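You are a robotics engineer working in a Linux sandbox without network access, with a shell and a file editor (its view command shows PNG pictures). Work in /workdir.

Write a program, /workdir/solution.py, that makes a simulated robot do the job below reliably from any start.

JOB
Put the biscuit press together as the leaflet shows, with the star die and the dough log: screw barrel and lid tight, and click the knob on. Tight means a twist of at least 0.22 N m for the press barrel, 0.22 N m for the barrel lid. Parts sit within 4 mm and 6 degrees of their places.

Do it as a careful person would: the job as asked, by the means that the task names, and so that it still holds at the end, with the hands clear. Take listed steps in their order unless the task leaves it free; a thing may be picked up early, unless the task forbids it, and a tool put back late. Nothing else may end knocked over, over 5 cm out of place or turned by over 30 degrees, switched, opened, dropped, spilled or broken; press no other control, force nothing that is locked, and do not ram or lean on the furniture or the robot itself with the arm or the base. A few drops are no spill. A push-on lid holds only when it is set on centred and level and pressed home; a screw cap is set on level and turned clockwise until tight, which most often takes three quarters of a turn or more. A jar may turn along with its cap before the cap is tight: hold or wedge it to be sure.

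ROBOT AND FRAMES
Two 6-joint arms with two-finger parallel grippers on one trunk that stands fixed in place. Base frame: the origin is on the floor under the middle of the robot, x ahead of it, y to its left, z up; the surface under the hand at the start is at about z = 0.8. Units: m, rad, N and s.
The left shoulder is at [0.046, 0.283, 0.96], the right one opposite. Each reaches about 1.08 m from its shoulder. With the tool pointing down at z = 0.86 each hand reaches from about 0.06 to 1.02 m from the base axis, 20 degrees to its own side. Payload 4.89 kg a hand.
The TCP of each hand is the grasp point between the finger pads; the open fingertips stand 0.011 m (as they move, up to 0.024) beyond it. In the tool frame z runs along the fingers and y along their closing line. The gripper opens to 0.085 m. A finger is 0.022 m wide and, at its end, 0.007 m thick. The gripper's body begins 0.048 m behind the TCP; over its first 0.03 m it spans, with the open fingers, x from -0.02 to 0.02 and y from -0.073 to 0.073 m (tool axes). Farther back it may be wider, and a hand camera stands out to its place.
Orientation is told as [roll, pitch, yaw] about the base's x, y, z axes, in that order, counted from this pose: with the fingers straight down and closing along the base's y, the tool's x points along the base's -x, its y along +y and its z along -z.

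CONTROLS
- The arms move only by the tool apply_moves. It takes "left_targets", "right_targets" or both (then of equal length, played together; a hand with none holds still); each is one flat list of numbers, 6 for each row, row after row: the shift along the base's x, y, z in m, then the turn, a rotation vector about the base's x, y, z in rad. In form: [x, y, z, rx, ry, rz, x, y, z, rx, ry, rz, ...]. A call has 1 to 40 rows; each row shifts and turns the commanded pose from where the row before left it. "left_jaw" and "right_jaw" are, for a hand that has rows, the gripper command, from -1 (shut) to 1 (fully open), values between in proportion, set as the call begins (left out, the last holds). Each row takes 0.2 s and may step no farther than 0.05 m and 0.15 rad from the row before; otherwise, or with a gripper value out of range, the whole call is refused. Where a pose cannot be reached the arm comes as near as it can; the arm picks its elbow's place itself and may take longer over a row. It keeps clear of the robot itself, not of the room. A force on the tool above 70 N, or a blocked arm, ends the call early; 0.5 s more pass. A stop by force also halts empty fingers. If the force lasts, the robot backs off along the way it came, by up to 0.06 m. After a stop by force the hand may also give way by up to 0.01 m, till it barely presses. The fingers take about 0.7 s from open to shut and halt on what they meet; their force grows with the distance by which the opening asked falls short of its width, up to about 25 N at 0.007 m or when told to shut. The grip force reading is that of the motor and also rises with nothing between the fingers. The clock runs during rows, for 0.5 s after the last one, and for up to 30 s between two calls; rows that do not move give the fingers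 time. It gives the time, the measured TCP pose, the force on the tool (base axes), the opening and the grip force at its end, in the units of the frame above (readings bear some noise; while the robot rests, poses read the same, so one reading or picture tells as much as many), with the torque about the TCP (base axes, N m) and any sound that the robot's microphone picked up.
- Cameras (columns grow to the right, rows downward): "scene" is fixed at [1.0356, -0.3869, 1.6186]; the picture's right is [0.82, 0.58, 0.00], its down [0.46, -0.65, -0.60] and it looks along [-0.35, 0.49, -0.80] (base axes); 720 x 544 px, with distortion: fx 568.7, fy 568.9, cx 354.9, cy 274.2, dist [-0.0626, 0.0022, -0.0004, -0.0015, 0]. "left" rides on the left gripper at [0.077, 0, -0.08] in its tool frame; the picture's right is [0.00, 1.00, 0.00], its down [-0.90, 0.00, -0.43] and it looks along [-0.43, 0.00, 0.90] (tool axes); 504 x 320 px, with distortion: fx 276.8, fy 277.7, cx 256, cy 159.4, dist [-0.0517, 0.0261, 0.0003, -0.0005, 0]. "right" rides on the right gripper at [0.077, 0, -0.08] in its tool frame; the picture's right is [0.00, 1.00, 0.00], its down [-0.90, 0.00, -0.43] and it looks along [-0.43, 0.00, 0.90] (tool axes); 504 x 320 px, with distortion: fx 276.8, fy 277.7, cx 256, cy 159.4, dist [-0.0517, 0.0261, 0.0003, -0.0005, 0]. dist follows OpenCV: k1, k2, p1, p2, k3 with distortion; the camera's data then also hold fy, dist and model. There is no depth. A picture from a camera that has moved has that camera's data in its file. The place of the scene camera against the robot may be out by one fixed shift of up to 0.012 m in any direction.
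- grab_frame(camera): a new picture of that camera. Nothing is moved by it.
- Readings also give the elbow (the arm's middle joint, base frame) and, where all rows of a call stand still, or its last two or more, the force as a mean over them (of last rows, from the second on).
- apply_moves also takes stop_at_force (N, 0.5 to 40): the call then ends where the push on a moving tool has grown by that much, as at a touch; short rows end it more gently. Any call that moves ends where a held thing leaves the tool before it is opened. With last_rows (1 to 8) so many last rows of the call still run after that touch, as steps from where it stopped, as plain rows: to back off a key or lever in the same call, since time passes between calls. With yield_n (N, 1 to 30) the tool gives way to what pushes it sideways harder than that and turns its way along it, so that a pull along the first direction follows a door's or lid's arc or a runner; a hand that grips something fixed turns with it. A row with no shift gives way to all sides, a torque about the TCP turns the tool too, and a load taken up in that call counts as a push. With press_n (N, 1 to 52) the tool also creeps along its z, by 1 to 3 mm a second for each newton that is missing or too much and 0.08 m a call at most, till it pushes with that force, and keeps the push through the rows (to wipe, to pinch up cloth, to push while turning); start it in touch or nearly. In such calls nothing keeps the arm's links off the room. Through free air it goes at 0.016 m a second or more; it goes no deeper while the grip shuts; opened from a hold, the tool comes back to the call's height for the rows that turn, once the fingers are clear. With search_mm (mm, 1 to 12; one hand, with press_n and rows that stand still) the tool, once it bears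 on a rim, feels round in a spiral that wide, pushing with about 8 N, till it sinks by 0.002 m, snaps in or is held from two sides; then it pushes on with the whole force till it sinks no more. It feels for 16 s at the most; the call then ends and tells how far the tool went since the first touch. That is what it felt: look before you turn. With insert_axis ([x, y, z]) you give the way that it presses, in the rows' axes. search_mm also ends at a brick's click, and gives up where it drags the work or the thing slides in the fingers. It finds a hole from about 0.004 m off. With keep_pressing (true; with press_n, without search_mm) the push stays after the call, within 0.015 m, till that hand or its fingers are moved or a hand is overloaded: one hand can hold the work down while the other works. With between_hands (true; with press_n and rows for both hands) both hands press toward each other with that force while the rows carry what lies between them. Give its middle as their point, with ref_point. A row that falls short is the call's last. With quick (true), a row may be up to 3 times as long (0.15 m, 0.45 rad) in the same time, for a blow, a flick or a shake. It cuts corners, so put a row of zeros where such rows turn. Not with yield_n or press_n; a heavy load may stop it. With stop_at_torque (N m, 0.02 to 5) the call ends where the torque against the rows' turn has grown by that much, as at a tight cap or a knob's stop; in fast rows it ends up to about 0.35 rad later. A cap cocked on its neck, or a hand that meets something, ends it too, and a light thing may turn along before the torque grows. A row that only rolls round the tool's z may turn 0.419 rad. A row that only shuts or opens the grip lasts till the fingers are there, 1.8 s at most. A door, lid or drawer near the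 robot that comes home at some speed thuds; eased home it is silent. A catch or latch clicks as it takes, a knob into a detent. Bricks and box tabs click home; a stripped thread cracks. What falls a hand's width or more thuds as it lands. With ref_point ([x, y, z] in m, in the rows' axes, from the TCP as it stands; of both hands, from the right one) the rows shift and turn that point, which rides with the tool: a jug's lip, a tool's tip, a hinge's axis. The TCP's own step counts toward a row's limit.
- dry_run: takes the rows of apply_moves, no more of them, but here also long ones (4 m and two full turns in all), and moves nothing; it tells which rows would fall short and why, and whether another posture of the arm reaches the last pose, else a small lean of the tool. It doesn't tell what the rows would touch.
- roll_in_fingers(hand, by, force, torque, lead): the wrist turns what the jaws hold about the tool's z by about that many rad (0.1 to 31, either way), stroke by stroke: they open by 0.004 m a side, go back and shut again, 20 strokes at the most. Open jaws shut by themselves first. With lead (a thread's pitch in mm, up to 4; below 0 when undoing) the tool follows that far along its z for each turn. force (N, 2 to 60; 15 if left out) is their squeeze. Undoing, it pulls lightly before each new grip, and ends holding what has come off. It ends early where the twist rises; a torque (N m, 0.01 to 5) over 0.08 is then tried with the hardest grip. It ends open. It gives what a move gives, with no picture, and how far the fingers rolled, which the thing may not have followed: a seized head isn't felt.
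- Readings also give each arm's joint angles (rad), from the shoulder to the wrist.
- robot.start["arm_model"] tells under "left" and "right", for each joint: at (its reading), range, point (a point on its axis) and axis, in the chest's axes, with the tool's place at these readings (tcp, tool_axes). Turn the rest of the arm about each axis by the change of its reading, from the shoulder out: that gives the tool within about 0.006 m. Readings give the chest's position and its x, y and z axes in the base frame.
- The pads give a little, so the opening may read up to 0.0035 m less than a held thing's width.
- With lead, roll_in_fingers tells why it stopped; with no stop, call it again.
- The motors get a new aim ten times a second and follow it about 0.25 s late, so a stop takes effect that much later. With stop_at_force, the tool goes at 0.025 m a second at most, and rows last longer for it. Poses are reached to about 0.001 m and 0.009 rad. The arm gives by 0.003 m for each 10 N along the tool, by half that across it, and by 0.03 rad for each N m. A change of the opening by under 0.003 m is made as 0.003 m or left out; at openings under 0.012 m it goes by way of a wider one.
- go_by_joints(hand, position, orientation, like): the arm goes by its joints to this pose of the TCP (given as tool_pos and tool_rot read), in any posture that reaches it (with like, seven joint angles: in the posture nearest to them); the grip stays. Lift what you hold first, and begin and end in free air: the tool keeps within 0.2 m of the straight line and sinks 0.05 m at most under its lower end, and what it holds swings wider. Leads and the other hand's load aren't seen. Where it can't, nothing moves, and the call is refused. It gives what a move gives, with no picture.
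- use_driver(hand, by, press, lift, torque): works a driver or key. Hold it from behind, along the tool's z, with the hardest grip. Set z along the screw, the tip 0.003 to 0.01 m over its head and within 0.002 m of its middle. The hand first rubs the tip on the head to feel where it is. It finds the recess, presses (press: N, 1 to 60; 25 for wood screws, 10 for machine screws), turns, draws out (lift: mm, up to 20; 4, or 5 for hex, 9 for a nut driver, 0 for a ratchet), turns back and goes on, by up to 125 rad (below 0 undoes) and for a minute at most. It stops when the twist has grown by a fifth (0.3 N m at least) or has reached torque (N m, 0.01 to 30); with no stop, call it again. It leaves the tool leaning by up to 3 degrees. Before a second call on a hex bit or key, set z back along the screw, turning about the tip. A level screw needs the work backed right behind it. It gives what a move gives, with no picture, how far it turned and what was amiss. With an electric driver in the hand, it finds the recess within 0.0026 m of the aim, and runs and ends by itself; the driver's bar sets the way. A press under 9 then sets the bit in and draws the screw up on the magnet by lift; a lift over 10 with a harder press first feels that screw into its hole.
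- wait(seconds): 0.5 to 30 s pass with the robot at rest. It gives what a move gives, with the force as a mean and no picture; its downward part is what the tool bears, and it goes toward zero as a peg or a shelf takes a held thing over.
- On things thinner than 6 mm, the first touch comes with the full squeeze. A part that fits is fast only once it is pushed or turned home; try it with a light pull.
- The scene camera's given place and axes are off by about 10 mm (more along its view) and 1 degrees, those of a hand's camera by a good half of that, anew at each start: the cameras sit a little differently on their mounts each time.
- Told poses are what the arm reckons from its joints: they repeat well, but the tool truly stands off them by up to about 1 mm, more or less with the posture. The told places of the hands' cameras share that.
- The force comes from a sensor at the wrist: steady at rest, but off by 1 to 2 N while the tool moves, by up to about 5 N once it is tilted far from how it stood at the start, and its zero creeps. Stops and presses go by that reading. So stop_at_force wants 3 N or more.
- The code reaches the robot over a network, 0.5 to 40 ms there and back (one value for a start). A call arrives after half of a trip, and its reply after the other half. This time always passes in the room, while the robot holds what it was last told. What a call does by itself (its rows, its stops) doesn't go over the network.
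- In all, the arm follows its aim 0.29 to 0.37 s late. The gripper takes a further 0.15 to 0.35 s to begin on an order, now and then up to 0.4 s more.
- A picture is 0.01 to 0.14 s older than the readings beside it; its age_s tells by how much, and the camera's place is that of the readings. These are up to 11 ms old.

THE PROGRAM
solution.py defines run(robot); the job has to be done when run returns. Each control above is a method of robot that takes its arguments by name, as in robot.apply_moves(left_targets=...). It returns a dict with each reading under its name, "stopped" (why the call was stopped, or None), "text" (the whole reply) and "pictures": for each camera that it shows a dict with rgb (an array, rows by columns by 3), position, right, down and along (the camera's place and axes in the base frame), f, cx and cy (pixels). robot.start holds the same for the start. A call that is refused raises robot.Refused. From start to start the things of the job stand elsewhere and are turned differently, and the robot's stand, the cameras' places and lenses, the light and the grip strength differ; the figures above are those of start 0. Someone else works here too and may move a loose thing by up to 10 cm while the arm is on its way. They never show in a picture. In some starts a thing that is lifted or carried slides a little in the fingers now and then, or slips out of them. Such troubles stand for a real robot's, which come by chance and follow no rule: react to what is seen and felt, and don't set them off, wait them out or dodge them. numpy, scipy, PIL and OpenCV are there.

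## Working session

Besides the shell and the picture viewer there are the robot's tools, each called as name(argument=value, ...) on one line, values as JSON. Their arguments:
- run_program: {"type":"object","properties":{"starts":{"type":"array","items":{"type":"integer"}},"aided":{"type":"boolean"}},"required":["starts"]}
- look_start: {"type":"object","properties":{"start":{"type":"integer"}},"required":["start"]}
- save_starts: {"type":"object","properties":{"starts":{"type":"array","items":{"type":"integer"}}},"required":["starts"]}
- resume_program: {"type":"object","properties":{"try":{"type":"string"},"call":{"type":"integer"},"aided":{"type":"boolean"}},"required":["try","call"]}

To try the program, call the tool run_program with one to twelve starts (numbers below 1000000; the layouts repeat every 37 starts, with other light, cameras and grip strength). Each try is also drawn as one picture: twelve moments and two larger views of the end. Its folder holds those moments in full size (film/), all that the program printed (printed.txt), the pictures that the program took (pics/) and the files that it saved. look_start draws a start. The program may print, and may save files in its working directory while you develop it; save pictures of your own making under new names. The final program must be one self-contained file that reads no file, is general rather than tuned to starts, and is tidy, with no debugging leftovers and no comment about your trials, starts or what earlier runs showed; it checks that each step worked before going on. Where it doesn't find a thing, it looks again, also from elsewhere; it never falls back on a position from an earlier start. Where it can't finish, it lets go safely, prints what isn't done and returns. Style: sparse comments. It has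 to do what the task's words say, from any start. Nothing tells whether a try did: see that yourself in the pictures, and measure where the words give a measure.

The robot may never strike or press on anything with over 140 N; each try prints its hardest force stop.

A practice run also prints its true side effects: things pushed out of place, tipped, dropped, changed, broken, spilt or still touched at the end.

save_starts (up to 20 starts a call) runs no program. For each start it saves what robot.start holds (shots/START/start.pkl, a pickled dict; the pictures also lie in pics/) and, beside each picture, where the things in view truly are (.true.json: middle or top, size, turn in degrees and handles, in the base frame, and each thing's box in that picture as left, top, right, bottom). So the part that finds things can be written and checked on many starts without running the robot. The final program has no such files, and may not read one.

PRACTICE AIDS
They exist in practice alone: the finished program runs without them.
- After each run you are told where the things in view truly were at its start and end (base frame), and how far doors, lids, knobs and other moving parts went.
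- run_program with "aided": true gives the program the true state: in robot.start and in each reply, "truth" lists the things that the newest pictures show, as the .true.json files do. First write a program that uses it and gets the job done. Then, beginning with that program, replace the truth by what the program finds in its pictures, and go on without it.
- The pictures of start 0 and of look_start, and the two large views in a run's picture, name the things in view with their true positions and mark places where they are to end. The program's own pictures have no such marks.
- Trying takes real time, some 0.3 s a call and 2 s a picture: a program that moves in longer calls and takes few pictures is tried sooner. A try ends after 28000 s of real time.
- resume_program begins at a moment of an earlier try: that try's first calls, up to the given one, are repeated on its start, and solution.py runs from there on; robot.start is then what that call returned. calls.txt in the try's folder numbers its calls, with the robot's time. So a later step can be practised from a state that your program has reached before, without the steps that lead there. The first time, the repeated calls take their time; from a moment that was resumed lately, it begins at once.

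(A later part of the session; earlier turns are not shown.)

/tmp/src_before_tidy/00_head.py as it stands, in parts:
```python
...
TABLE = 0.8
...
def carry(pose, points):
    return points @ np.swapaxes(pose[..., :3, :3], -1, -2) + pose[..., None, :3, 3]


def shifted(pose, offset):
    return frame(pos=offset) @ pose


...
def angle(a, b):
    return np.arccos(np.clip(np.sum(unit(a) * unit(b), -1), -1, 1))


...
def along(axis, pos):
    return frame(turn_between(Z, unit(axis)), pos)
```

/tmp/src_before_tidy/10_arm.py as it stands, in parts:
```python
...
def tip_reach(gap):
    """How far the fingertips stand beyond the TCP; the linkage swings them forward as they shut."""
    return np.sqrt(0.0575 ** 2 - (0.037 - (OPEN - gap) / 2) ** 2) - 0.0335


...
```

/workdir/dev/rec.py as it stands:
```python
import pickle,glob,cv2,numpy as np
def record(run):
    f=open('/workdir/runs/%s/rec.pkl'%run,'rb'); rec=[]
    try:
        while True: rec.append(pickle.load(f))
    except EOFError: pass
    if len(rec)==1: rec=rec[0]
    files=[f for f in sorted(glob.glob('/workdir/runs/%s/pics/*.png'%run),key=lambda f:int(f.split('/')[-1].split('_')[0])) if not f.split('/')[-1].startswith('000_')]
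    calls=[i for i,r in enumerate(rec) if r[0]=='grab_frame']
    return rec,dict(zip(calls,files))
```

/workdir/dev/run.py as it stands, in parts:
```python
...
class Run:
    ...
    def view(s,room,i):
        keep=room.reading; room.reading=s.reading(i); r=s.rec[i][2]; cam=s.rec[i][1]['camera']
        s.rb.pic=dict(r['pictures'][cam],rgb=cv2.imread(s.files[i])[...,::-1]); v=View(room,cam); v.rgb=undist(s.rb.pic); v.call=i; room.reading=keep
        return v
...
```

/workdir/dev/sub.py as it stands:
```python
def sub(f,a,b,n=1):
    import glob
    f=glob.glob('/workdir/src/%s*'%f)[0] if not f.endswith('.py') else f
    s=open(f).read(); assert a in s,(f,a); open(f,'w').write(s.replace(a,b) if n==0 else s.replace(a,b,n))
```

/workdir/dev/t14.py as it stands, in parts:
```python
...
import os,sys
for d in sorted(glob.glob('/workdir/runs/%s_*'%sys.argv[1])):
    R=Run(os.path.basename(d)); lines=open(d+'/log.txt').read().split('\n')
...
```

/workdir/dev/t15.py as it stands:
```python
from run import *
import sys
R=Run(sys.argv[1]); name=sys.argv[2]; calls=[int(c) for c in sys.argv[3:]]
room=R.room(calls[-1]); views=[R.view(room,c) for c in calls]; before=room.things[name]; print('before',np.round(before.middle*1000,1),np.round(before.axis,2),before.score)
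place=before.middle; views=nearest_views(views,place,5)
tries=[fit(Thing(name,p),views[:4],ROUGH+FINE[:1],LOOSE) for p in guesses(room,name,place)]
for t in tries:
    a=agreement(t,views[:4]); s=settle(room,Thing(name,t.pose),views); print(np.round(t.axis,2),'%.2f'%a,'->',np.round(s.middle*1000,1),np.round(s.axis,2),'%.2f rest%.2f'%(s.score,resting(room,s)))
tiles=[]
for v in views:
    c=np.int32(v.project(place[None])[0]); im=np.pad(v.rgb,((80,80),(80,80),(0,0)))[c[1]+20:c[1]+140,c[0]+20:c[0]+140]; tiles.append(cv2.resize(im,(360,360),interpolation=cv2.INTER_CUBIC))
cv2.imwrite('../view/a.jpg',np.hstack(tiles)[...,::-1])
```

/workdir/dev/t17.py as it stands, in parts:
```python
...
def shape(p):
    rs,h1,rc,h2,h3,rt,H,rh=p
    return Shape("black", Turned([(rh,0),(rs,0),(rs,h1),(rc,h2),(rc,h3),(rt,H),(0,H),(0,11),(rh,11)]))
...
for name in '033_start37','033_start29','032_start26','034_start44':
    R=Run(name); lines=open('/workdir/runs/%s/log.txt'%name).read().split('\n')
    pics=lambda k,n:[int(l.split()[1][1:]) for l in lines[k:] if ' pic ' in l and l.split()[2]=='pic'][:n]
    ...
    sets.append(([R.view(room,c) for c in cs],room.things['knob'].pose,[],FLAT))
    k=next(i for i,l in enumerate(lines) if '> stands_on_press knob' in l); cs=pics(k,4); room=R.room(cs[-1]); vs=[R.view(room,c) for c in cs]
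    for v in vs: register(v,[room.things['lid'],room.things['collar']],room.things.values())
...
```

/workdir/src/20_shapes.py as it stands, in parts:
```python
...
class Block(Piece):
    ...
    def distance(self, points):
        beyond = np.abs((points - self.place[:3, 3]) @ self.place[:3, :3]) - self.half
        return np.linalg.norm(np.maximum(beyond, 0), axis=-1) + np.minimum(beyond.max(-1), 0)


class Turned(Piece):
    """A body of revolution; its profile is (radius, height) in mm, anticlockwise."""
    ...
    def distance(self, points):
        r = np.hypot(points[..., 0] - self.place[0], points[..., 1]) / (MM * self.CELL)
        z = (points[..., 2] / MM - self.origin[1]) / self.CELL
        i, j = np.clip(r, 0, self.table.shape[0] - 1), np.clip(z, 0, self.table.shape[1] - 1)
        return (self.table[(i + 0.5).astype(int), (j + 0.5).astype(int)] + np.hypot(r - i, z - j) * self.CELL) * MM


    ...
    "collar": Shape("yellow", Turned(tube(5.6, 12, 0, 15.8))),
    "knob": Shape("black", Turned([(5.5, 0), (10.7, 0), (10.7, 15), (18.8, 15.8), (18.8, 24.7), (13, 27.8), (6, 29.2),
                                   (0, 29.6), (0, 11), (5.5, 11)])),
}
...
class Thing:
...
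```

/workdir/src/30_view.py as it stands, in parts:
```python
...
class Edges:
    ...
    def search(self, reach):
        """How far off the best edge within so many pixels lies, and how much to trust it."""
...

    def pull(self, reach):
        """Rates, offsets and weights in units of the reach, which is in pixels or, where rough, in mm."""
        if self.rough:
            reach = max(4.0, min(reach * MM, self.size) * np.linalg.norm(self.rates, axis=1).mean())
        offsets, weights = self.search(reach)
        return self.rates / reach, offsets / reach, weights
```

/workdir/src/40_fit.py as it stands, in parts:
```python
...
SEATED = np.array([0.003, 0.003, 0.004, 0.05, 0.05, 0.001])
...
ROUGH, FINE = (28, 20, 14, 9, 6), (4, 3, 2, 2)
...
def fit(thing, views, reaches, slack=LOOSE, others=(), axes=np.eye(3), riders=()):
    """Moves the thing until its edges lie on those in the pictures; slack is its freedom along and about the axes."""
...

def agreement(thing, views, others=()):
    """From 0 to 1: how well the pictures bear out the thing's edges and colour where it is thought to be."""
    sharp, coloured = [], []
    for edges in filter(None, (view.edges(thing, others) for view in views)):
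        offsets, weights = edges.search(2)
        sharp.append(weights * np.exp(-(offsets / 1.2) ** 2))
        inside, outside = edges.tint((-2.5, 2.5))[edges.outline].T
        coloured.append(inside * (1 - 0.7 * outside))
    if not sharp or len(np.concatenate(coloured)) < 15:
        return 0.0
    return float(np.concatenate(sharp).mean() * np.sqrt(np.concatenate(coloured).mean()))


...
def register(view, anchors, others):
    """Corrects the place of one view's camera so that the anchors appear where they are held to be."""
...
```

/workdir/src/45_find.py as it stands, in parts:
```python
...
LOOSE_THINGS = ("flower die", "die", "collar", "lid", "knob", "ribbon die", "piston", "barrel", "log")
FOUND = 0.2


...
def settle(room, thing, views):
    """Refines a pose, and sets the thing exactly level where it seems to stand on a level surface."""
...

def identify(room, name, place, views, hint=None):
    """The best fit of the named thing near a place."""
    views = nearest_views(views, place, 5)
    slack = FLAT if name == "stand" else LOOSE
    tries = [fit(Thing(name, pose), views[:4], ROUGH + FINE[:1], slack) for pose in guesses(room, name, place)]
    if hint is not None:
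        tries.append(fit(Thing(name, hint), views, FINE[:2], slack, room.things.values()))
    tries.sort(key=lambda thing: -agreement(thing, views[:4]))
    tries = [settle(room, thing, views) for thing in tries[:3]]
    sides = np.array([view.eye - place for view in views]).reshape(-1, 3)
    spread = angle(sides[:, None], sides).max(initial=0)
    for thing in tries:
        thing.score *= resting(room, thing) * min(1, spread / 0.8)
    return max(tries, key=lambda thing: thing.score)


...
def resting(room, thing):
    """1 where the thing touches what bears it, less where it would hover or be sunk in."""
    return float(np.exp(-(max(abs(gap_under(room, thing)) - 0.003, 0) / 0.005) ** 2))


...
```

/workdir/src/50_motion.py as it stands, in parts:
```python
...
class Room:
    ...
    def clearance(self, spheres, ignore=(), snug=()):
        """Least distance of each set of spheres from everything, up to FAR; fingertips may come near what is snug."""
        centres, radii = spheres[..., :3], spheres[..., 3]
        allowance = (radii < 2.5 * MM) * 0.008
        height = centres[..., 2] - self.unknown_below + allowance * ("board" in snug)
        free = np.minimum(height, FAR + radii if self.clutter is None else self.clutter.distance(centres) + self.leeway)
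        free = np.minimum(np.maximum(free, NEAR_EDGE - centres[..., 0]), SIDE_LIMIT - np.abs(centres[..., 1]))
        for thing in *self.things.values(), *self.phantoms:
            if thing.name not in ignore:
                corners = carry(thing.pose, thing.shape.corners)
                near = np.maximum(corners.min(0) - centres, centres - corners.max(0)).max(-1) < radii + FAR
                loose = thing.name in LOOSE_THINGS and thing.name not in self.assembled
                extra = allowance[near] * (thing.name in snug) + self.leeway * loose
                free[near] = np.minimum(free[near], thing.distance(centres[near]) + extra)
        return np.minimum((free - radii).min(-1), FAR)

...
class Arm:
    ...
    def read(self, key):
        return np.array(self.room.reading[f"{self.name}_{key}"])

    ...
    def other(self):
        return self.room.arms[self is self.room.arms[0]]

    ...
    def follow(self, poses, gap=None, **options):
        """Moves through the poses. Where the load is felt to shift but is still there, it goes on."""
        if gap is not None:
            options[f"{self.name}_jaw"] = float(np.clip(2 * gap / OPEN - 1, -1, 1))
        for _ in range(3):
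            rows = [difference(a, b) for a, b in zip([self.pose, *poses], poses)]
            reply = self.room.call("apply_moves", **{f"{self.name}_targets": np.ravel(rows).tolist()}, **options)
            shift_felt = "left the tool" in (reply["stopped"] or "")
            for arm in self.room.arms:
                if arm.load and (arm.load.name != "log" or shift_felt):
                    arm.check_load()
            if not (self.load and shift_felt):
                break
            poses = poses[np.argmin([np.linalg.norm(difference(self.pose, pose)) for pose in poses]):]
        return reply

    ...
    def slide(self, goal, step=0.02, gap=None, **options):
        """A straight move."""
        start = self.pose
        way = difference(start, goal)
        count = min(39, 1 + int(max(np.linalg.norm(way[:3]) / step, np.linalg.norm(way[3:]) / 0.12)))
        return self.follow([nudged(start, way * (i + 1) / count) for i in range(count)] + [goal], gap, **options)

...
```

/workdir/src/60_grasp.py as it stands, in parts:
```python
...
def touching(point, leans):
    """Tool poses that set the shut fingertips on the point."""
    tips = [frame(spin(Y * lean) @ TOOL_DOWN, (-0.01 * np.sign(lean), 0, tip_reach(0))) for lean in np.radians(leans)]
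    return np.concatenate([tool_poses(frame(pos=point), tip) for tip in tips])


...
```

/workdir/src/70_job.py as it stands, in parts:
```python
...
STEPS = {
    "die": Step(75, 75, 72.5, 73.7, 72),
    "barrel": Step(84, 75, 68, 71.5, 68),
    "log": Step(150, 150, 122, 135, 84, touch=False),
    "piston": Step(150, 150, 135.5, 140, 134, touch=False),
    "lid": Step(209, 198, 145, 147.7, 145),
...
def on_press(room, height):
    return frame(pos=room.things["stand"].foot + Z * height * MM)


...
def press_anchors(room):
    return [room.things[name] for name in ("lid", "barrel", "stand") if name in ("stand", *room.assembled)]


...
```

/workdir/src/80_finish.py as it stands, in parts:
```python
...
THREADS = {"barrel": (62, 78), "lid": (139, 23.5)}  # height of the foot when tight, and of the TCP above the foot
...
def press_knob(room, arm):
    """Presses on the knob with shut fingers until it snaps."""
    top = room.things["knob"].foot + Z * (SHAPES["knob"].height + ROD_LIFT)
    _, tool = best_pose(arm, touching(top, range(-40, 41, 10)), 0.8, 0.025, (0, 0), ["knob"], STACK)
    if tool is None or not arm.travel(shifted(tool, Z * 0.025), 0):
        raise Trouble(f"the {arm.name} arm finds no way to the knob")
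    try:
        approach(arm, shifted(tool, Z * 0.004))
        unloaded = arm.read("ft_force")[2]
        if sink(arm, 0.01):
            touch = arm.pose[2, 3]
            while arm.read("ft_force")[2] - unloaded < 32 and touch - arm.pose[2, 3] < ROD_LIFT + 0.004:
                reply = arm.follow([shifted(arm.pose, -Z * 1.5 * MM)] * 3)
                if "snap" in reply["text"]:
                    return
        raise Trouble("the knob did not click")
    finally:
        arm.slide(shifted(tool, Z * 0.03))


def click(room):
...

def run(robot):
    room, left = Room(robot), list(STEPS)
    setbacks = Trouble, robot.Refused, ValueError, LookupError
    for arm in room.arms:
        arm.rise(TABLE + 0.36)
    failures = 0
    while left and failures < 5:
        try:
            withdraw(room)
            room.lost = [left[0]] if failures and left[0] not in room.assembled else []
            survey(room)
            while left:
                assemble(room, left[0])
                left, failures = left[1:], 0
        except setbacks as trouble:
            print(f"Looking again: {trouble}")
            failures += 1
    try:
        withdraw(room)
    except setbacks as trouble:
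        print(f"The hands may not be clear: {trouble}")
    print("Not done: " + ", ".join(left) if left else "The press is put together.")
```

View /workdir/view/a.jpg

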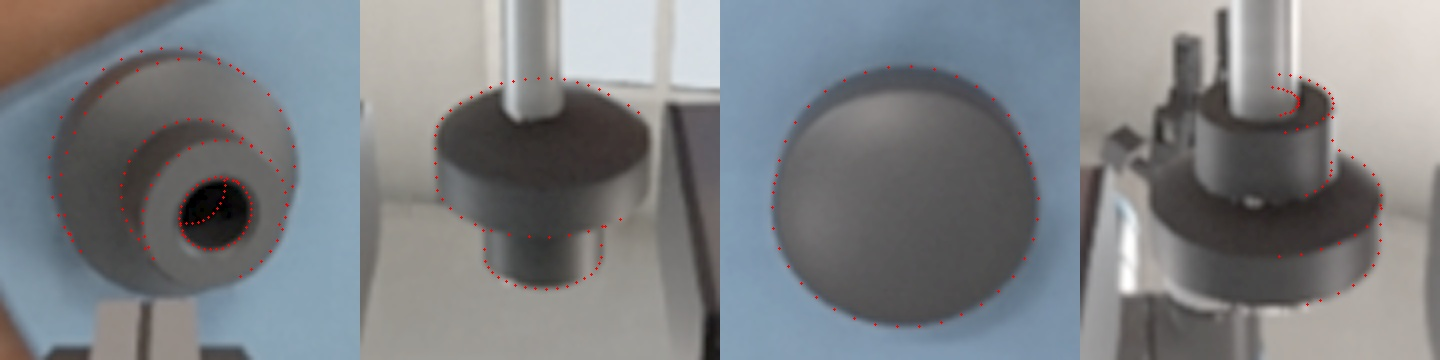

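```bash
cd /workdir/dev; python3 - <<'E'
from sub import sub
sub('20','''Turned([(5.5, 0), (10.7, 0), (10.7, 15), (18.8, 15.8), (18.8, 24.7), (13, 27.8), (6, 29.2),
                                   (0, 29.6), (0, 11), (5.5, 11)])),''','''Turned([(5.3, 0), (10.7, 0), (10.7, 11.7), (18.8, 15.9), (18.8, 24.7), (14, 28.6), (0, 28.6),
                                   (0, 11), (5.3, 11)])),''')
sub('40','''def agreement(thing, views, others=()):
    """From 0 to 1: how well the pictures bear out the thing's edges and colour where it is thought to be."""
    sharp, coloured = [], []
    for edges in filter(None, (view.edges(thing, others) for view in views)):
        offsets, weights = edges.search(2)
        sharp.append(weights * np.exp(-(offsets / 1.2) ** 2))
''','''def evidence(thing, views, others):
    """How many edge samples the pictures bear out, beyond chance."""
    return sum(np.sum(edges.sharpness() - 0.12) for edges in filter(None, (view.edges(thing, others) for view in views)))


def agreement(thing, views, others=()):
    """From 0 to 1: how well the pictures bear out the thing's edges and colour where it is thought to be."""
    sharp, coloured = [], []
    for edges in filter(None, (view.edges(thing, others) for view in views)):
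        sharp.append(edges.sharpness())
''')
sub('40','''    return sum(np.sum(edges.sharpness() - 0.12) for edges in filter(None, (view.edges(thing, others) for view in views)))
''','''    seen = filter(None, (view.edges(thing, others) for view in views))
    return sum(np.sum(edges.sharpness() - 0.12) for edges in seen)
''')
sub('30','''    def pull(self, reach):''','''    def sharpness(self):
        offsets, weights = self.search(2)
        return weights * np.exp(-(offsets / 1.2) ** 2)

    def pull(self, reach):''')
sub('45','FOUND = 0.2\n','WAISTS = {"knob": 0.0203, "lid": 0.0082}  # turned over about this height, these parts keep much the same outline\nFOUND = 0.2\n')
sub('45','''def identify(''','''def turned_over(thing):
    return Thing(thing.name, along(-thing.axis, thing.foot + 2 * WAISTS[thing.name] * thing.axis))


def settle_either_way(room, thing, views):
    thing = settle(room, thing, views)
    if thing.name not in WAISTS:
        return thing
    ways = thing, settle(room, turned_over(thing), views)
    return max(ways, key=lambda way: max(evidence(way, views, room.things.values()), 0) * resting(room, way))


def identify(''')
sub('45','tries = [settle(room, thing, views) for thing in tries[:3]]','tries = [settle_either_way(room, thing, views) for thing in tries[:3]]')
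sub('45','''    corners = carry(thing.pose, thing.shape.corners)
    return min(corners[:, 2].min() - TABLE, *(other.distance(corners).min() for other in room.things.values()
                                              if other.name != thing.name))''','''    points = carry(thing.pose, np.r_[thing.shape.corners, thing.shape.samples[::3, 0]])
    others = [other for other in room.things.values() if other.name != thing.name]
    return min(points[:, 2].min() - TABLE, *(other.distance(points).min() for other in others))''')
sub('60','(-0.01 * np.sign(lean), 0, tip_reach(0))','(0.01 * np.sign(lean), 0, tip_reach(0))')
sub('50','if not (self.load and shift_felt):','if not (shift_felt and any(arm.load for arm in self.room.arms)):')
sub('80','''    finally:
        arm.slide(shifted(tool, Z * 0.03))
''','''    finally:
        for height in 0.015, 0.03:
            arm.slide(shifted(tool, Z * height))
''')
sub('80','''            room.lost = [left[0]] if failures and left[0] not in room.assembled else []
''','''            if failures:
                doubt(room, left[0])
''')
sub('80','''def run(robot):''','''def doubt(room, name):
    """After a setback the part in hand may be anywhere, unless it sits on its thread."""
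    if name not in THREADS:
        room.assembled.pop(name, None)
    room.lost = [] if name in room.assembled else [name]


def run(robot):''')
E
python3 t15.py 034_start53 knob 782 784 786 | head -3; cat > t18.py <<'E'
from run import *
import os,sys
for name in 'knob','lid':
  out=[]
  for d in sorted(glob.glob('/workdir/runs/%s_*'%sys.argv[1])):
    R=Run(os.path.basename(d)); lines=open(d+'/log.txt').read().split('\n')
    pics=lambda k,n:[int(l.split()[1][1:]) for l in lines[k:] if ' pic ' in l and l.split()[2]=='pic'][:n]
    s=d[19:].replace('start','')
    for k in [i for i,l in enumerate(lines) if '< locate '+name in l]:
        cs=[int(l.split()[1][1:]) for l in lines[:k] if ' pic ' in l and l.split()[2]=='pic'][-3:]; room=R.room(cs[-1]); vs=[R.view(room,c) for c in cs]; o=room.things.values()
        t=settle(room,Thing(name,R.room(cs[-1]+1).things[name].pose),vs); u=settle(room,turned_over(t),vs)
        s+=' t%.0f %.0f*%.1f/%.0f*%.1f'%(np.degrees(angle(t.axis,Z)),evidence(t,vs,o),resting(room,t),evidence(u,vs,o),resting(room,u))
    for k in [i for i,l in enumerate(lines) if '> stands_on_press '+name in l][:1 if '53' not in s[:3] else 2][-1:]:
        cs=pics(k,3); room=R.room(cs[-1]); vs=[R.view(room,c) for c in cs]; o=room.things.values()
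        for v in vs: register(v,press_anchors(room),o)
        t=fit(Thing(name,on_press(room,STEPS[name].rest)),vs,FINE+FINE,SEATED,o); u=fit(turned_over(t),vs,FINE+FINE,SEATED,o)
        s+=' P%.0f/%.0f'%(evidence(t,vs,o),evidence(u,vs,o))
    out.append(s)
  print(name,' | '.join(out))
E
python3 t18.py '03[234]'
```

```text
before [929.1 161.3 814.2] [-0.03  0.    1.  ] 0.6238885760970292
[ 0.12 -0.12  0.99] 0.55 -> [928.3 161.4 815.3] [ 0.06 -0.07  1.  ] 0.60 rest0.95
[-0.45  0.24 -0.86] 0.13 -> [931.5 159.4 826.5] [-0.42  0.27 -0.86] 0.14 rest0.88
knob tart10 t0 80*1.0/62*1.0 P83/75 | tart13 t0 78*1.0/56*0.0 t0 59*1.0/48*0.0 P-7/-33 | tart21 t65 107*1.0/41*1.0 t0 92*1.0/65*0.1 P87/73 | tart23 t0 91*1.0/60*0.0 P82/77 | tart24 t0 78*1.0/57*0.1 P82/71 | tart26 t0 80*1.0/46*0.1 P81/73 | tart27 t0 78*1.0/65*0.1 P90/78 | tart28 t0 76*1.0/54*0.1 P78/66 | tart34 t0 94*1.0/84*0.1 P87/73 | tart29 t0 75*1.0/62*1.0 P80/68 | tart32 t0 76*1.0/65*0.0 P84/70 | tart33 t0 75*1.0/52*1.0 P87/57 | tart35 t0 100*1.0/73*0.0 P87/77 | tart36 t0 65*1.0/42*0.0 P87/69 | tart37 t0 90*1.0/70*0.1 P82/54 | tart39 t0 82*1.0/64*0.1 P79/63 | tart43 t0 96*1.0/75*0.1 P93/73 | tart51 t0 87*1.0/60*0.8 P81/78 | tart44 t0 71*1.0/57*0.1 P85/81 | tart45 t0 59*1.0/43*0.3 P80/58 | tart48 t0 66*1.0/49*0.9 P89/69 | tart52 t0 101*1.0/69*0.1 P82/62 | tart53 t0 83*1.0/65*0.1 t5 55*1.0/201*1.0 P-8/-30 | tart59 t0 80*1.0/49*0.0 P77/46 | tart68 t0 98*1.0/72*0.1 P84/63 | tart69 t0 91*1.0/82*0.1 P88/75 | tart72 t0 94*1.0/73*0.0 P84/76 | tart76 t0 89*1.0/65*0.1 P70/51
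lid tart10 t0 239*1.0/64*1.0 P185/109 | tart13 t0 229*1.0/62*1.0 P165/92 | tart21 t0 244*1.0/78*1.0 P187/115 | tart23 t0 240*1.0/71*1.0 P170/95 | tart24 t0 241*1.0/80*1.0 P185/114 | tart26 t0 225*1.0/63*1.0 P161/107 | tart27 t0 196*1.0/50*1.0 P183/114 | tart28 t0 217*1.0/63*1.0 P170/103 | tart34 t0 240*1.0/82*1.0 P190/113 | tart29 t0 211*1.0/50*1.0 P181/92 | tart32 t0 211*1.0/44*1.0 P170/112 | tart33 t0 240*1.0/83*1.0 P163/101 | tart35 t0 255*1.0/75*1.0 P191/115 | tart36 t0 229*1.0/85*1.0 P167/115 | tart37 t0 227*1.0/60*1.0 P167/106 | tart39 t0 222*1.0/60*1.0 P193/107 | tart43 t0 248*1.0/79*1.0 P190/113 | tart51 t0 221*1.0/41*1.0 P181/108 | tart44 t0 254*1.0/95*1.0 P174/112 | tart45 t0 230*1.0/67*1.0 P140/65 | tart48 t0 222*1.0/60*1.0 P187/109 | tart52 t0 234*1.0/75*1.0 P151/74 | tart53 t0 230*1.0/76*1.0 P184/114 | tart59 t0 198*1.0/39*1.0 P158/86 | tart68 t0 246*1.0/87*1.0 P178/104 | tart69 t0 259*1.0/96*1.0 P193/126 | tart72 t0 232*1.0/65*1.0 t0 225*1.0/94*1.0 P171/100 | tart76 t0 237*1.0/68*1.0 P178/94
```

```bash
cd /workdir; wc -l src/*; cat src/80_finish.py
```

```text
   80 src/00_head.py
  127 src/10_arm.py
  123 src/20_shapes.py
  172 src/30_view.py
  100 src/40_fit.py
  188 src/45_find.py
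  253 src/50_motion.py
  196 src/60_grasp.py
  391 src/70_job.py
  229 src/80_finish.py
 1859 total


def stands_on_press(room, name, height):
    """Looks closely at the press; tells whether the part stands on it, level, with its foot at this height."""
    top = on_press(room, height)[:3, 3] + Z * SHAPES[name].height
    views = nearer_arm(room, top).look_around(top, 0.15, 3)
    room.assembled.pop(name, None)
    room.lost = []
    others, riders = room.things.values(), [room.things[each] for each in room.assembled]
    set_stand(room, fit(room.things["stand"], views, FINE + FINE, FLAT, others, riders=riders))
    for view in views:
        register(view, press_anchors(room), others)
    place = on_press(room, height)
    tries = [fit(Thing(name, shifted(place, Z * up)), views, FINE + FINE, SEATED, others) for up in (0, 0.003, 0.006)]
    thing = best_of(tries, views, others)
    if thing.score > 0.7 * FOUND:
        room.things[name], off = thing, np.linalg.norm(thing.middle - Thing(name, place).middle)
        if off < 0.0025 and angle(thing.axis, Z) < 0.07 or name == "log" and off < 0.008:
            room.assembled[name] = height
            set_stand(room, room.things["stand"])
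    return name in room.assembled


def align(arm, names):
    """Takes a look at the press from where the hand is; gives how far it stands off from where it was thought to be."""
    parts = [Thing(name, arm.room.things[name].pose) for name in names]
    blockers = [thing for thing in arm.room.things.values() if thing.name not in names] + parts
    views = [arm.look()]
    fit(parts[0], views, FINE + FINE, SIGHTED, blockers, riders=parts[1:])
    if max(agreement(part, views, blockers) for part in parts) < 0.6 * FOUND:
        raise Trouble("the press is no longer where it was")
    return parts[0].foot - arm.room.things[names[0]].foot


# ---------------------------------------------------------------- screwing

PITCH = 3
TWIST = 0.32
THREADS = {"barrel": (62, 78), "lid": (139, 23.5)}  # height of the foot when tight, and of the TCP above the foot


def screwing_pose(room, name):
    """An arm and its pose along the press's axis, with the wrist free to roll either way."""
    tcp = room.things[name].foot + Z * THREADS[name][1] * MM
    for lean in 0, 0.015, 0.03, 0.045:
        for arm in sorted(room.arms, key=lambda each: np.linalg.norm(each.linkage.base - tcp)):
            axis = unit(np.cross(tcp - arm.linkage.base, Z))
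            tools = frame(spin(axis * lean) @ TOOL_DOWN, tcp) @ SPINS
            rolls = np.abs(arm.linkage.solve(shifted(tools, Z * 0.004))[:, 5])
            if not np.isnan(rolls).all():
                return arm, tools[np.nanargmin(rolls)]
    raise Trouble(f"neither hand can reach round the {name}")


def screw(room, name):
    arm, tool = screwing_pose(room, name)
    arm.other.park()
    if not arm.travel(shifted(tool, Z * 0.004), OPEN):
        raise Trouble(f"the {arm.name} arm finds no way to the {name}")
    if not approach(arm, shifted(tool, align(arm, [name, "stand"]))):
        raise Trouble(f"the fingers met something beside the {name}")
    stops = 0
    for _ in range(4):
        reply = room.call("roll_in_fingers", hand=arm.name, by=20, force=25, torque=TWIST, lead=PITCH)
        stops += "torque asked for" in reply["text"]
        if stops == 2:
            break
    arm.slide(frame(tool[:3, :3], arm.pose[:3, 3] + Z * 0.004), gap=OPEN)
    loose, tight = room.assembled[name], THREADS[name][0]
    if stands_on_press(room, name, tight) and stops == 2:
        return
    if room.things[name].score:
        room.assembled[name] = np.clip((room.things[name].foot - room.things["stand"].foot)[2] / MM, tight, loose)
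    raise Trouble(f"the {name} is not screwed tight")


# ---------------------------------------------------------------- clicking the knob on

ROD_HEIGHT = 184
ROD_GAP = 0.034
ROD_LIFT = 0.003
STACK = ("lid", "barrel", "collar", "piston", "knob")


def rod_pinches(room):
    """Arms and their level poses for pinching the rod between collar and knob, best first."""
    yaw, dip, over = np.array(list(product(np.radians(range(0, 360, 10)), np.radians((0, 3, 6)), (0, np.pi)))).T
    rot = spin(Z * yaw[:, None]) @ spin(Y * (dip[:, None] - np.pi / 2)) @ TOOL_DOWN @ spin(Z * over[:, None])
    tools = frame(rot, on_press(room, ROD_HEIGHT)[:3, 3] - rot[:, :, 2] * (tip_reach(0.01) - 0.008))
    stations = np.array([tools, shifted(tools, -Z * 0.01), backed(tools, 0.03), backed(tools, 0.06)])
    options = []
    for arm in room.arms:
        q = arm.linkage.solve(stations)
        for i in np.flatnonzero(np.abs(q - q[0]).max((0, 2)) < 0.6):
            free = arm.clearance(q[:, i], ROD_GAP, ignore=STACK).min()
            cost = 10 * dip[i] + 2 * (rot[i, 2, 0] > 0) + 3 * max(0.6 - q[:, i, 4].min(), 0) + 0.1 * abs(q[0, i, 5])
            if free > 0.008:
                options.append((cost + 0.03 / free, arm, tools[i]))
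    return [option[1:] for option in sorted(options, key=lambda option: option[0])]


def pinch_rod(arm, tool):
    """Feels for the lid's top, grips the rod just above the collar, and lifts the piston off the dough."""
    tool = shifted(tool, align(arm, STACK))
    for back in 0.025, 0:
        if arm.slide(shifted(backed(tool, back), -Z * 0.006), 0.006, stop_at_force=5)["stopped"]:
            raise Trouble("the fingers met something beside the rod")
    if not sink(arm, 0.016):
        raise Trouble("the fingers did not meet the lid")
    tool[2, 3] = arm.pose[2, 3] + SHAPES["collar"].height + MM
    for _ in range(2):
        arm.slide(tool)
    arm.set_jaws(0)
    if abs(arm.gap - GRIPS["piston"].width) > 0.003:
        raise Trouble("the fingers missed the rod")
    arm.slide(shifted(arm.pose, Z * ROD_LIFT))


def press_knob(room, arm):
    """Presses on the knob with shut fingers until it snaps."""
    top = room.things["knob"].foot + Z * (SHAPES["knob"].height + ROD_LIFT)
    _, tool = best_pose(arm, touching(top, range(-40, 41, 10)), 0.8, 0.025, (0, 0), ["knob"], STACK)
    if tool is None or not arm.travel(shifted(tool, Z * 0.025), 0):
        raise Trouble(f"the {arm.name} arm finds no way to the knob")
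    try:
        approach(arm, shifted(tool, Z * 0.004))
        unloaded = arm.read("ft_force")[2]
        if sink(arm, 0.01):
            touch = arm.pose[2, 3]
            while arm.read("ft_force")[2] - unloaded < 32 and touch - arm.pose[2, 3] < ROD_LIFT + 0.004:
                reply = arm.follow([shifted(arm.pose, -Z * 1.5 * MM)] * 3)
                if "snap" in reply["text"]:
                    return
        raise Trouble("the knob did not click")
    finally:
        for height in 0.015, 0.03:
            arm.slide(shifted(tool, Z * height))


def click(room):
    """One hand holds the rod, so that the push doesn't go into the dough, while the other presses the knob on."""
    for arm in room.arms:
        arm.park()
    for arm, tool in rod_pinches(room)[:12]:
        if arm.travel(backed(tool, 0.06), ROD_GAP):
            break
    else:
        raise Trouble("neither hand can get at the rod")
    try:
        pinch_rod(arm, tool)
        press_knob(room, arm.other)
    finally:
        arm.slide(shifted(arm.pose, Z * min(tool[2, 3] - arm.pose[2, 3], 0)))
        arm.set_jaws(ROD_GAP + 0.012)
        arm.slide(backed(tool, 0.06), 0.01)
    arm.other.park()
    if not stands_on_press(room, "knob", STEPS["knob"].rest - 1):
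        raise Trouble("the knob is not in its place")


# ---------------------------------------------------------------- from start to end

def assemble(room, name):
    rest = STEPS[name].rest
    if room.lost:
        stands_on_press(room, name, rest)
    if name not in room.assembled:
        insert(room, fetch(room, name))
        if not stands_on_press(room, name, rest):
            raise Trouble(f"the {name} is not in its place")
    if name in THREADS:
        screw(room, name)
    if name == "knob":
        click(room)


def put_aside(room, arm):
    """Sets the held part on a free spot, or failing that on whatever is under it."""
    for goals in upright_goals, lying_goals:
        with suppress(Trouble):
            if arm.load:
                set_down(room, arm, goals(room, arm.load.name))
    if arm.load:
        sink(arm, arm.carried.middle[2] - TABLE, 0.01, 4)
        let_go(room, arm, 0.06)


def withdraw(room):
    """Puts down whatever is held and takes both hands out of the way."""
    for arm in sorted(room.arms, key=lambda each: (each.load is not None, each.pose[2, 3])):
        put_aside(room, arm)
        try:
            arm.park()
        except Trouble:
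            arm.slide(backed(arm.pose, 0.03), stop_at_force=6)
            arm.rise(TABLE + 0.36)
            arm.park()


def doubt(room, name):
    """After a setback the part in hand may be anywhere, unless it sits on its thread."""
    if name not in THREADS:
        room.assembled.pop(name, None)
    room.lost = [] if name in room.assembled else [name]


def run(robot):
    room, left = Room(robot), list(STEPS)
    setbacks = Trouble, robot.Refused, ValueError, LookupError
    for arm in room.arms:
        arm.rise(TABLE + 0.36)
    failures = 0
    while left and failures < 5:
        try:
            withdraw(room)
            if failures:
                doubt(room, left[0])
            survey(room)
            while left:
                assemble(room, left[0])
                left, failures = left[1:], 0
        except setbacks as trouble:
            print(f"Looking again: {trouble}")
            failures += 1
    try:
        withdraw(room)
    except setbacks as trouble:
        print(f"The hands may not be clear: {trouble}")
    print("Not done: " + ", ".join(left) if left else "The press is put together.")
```

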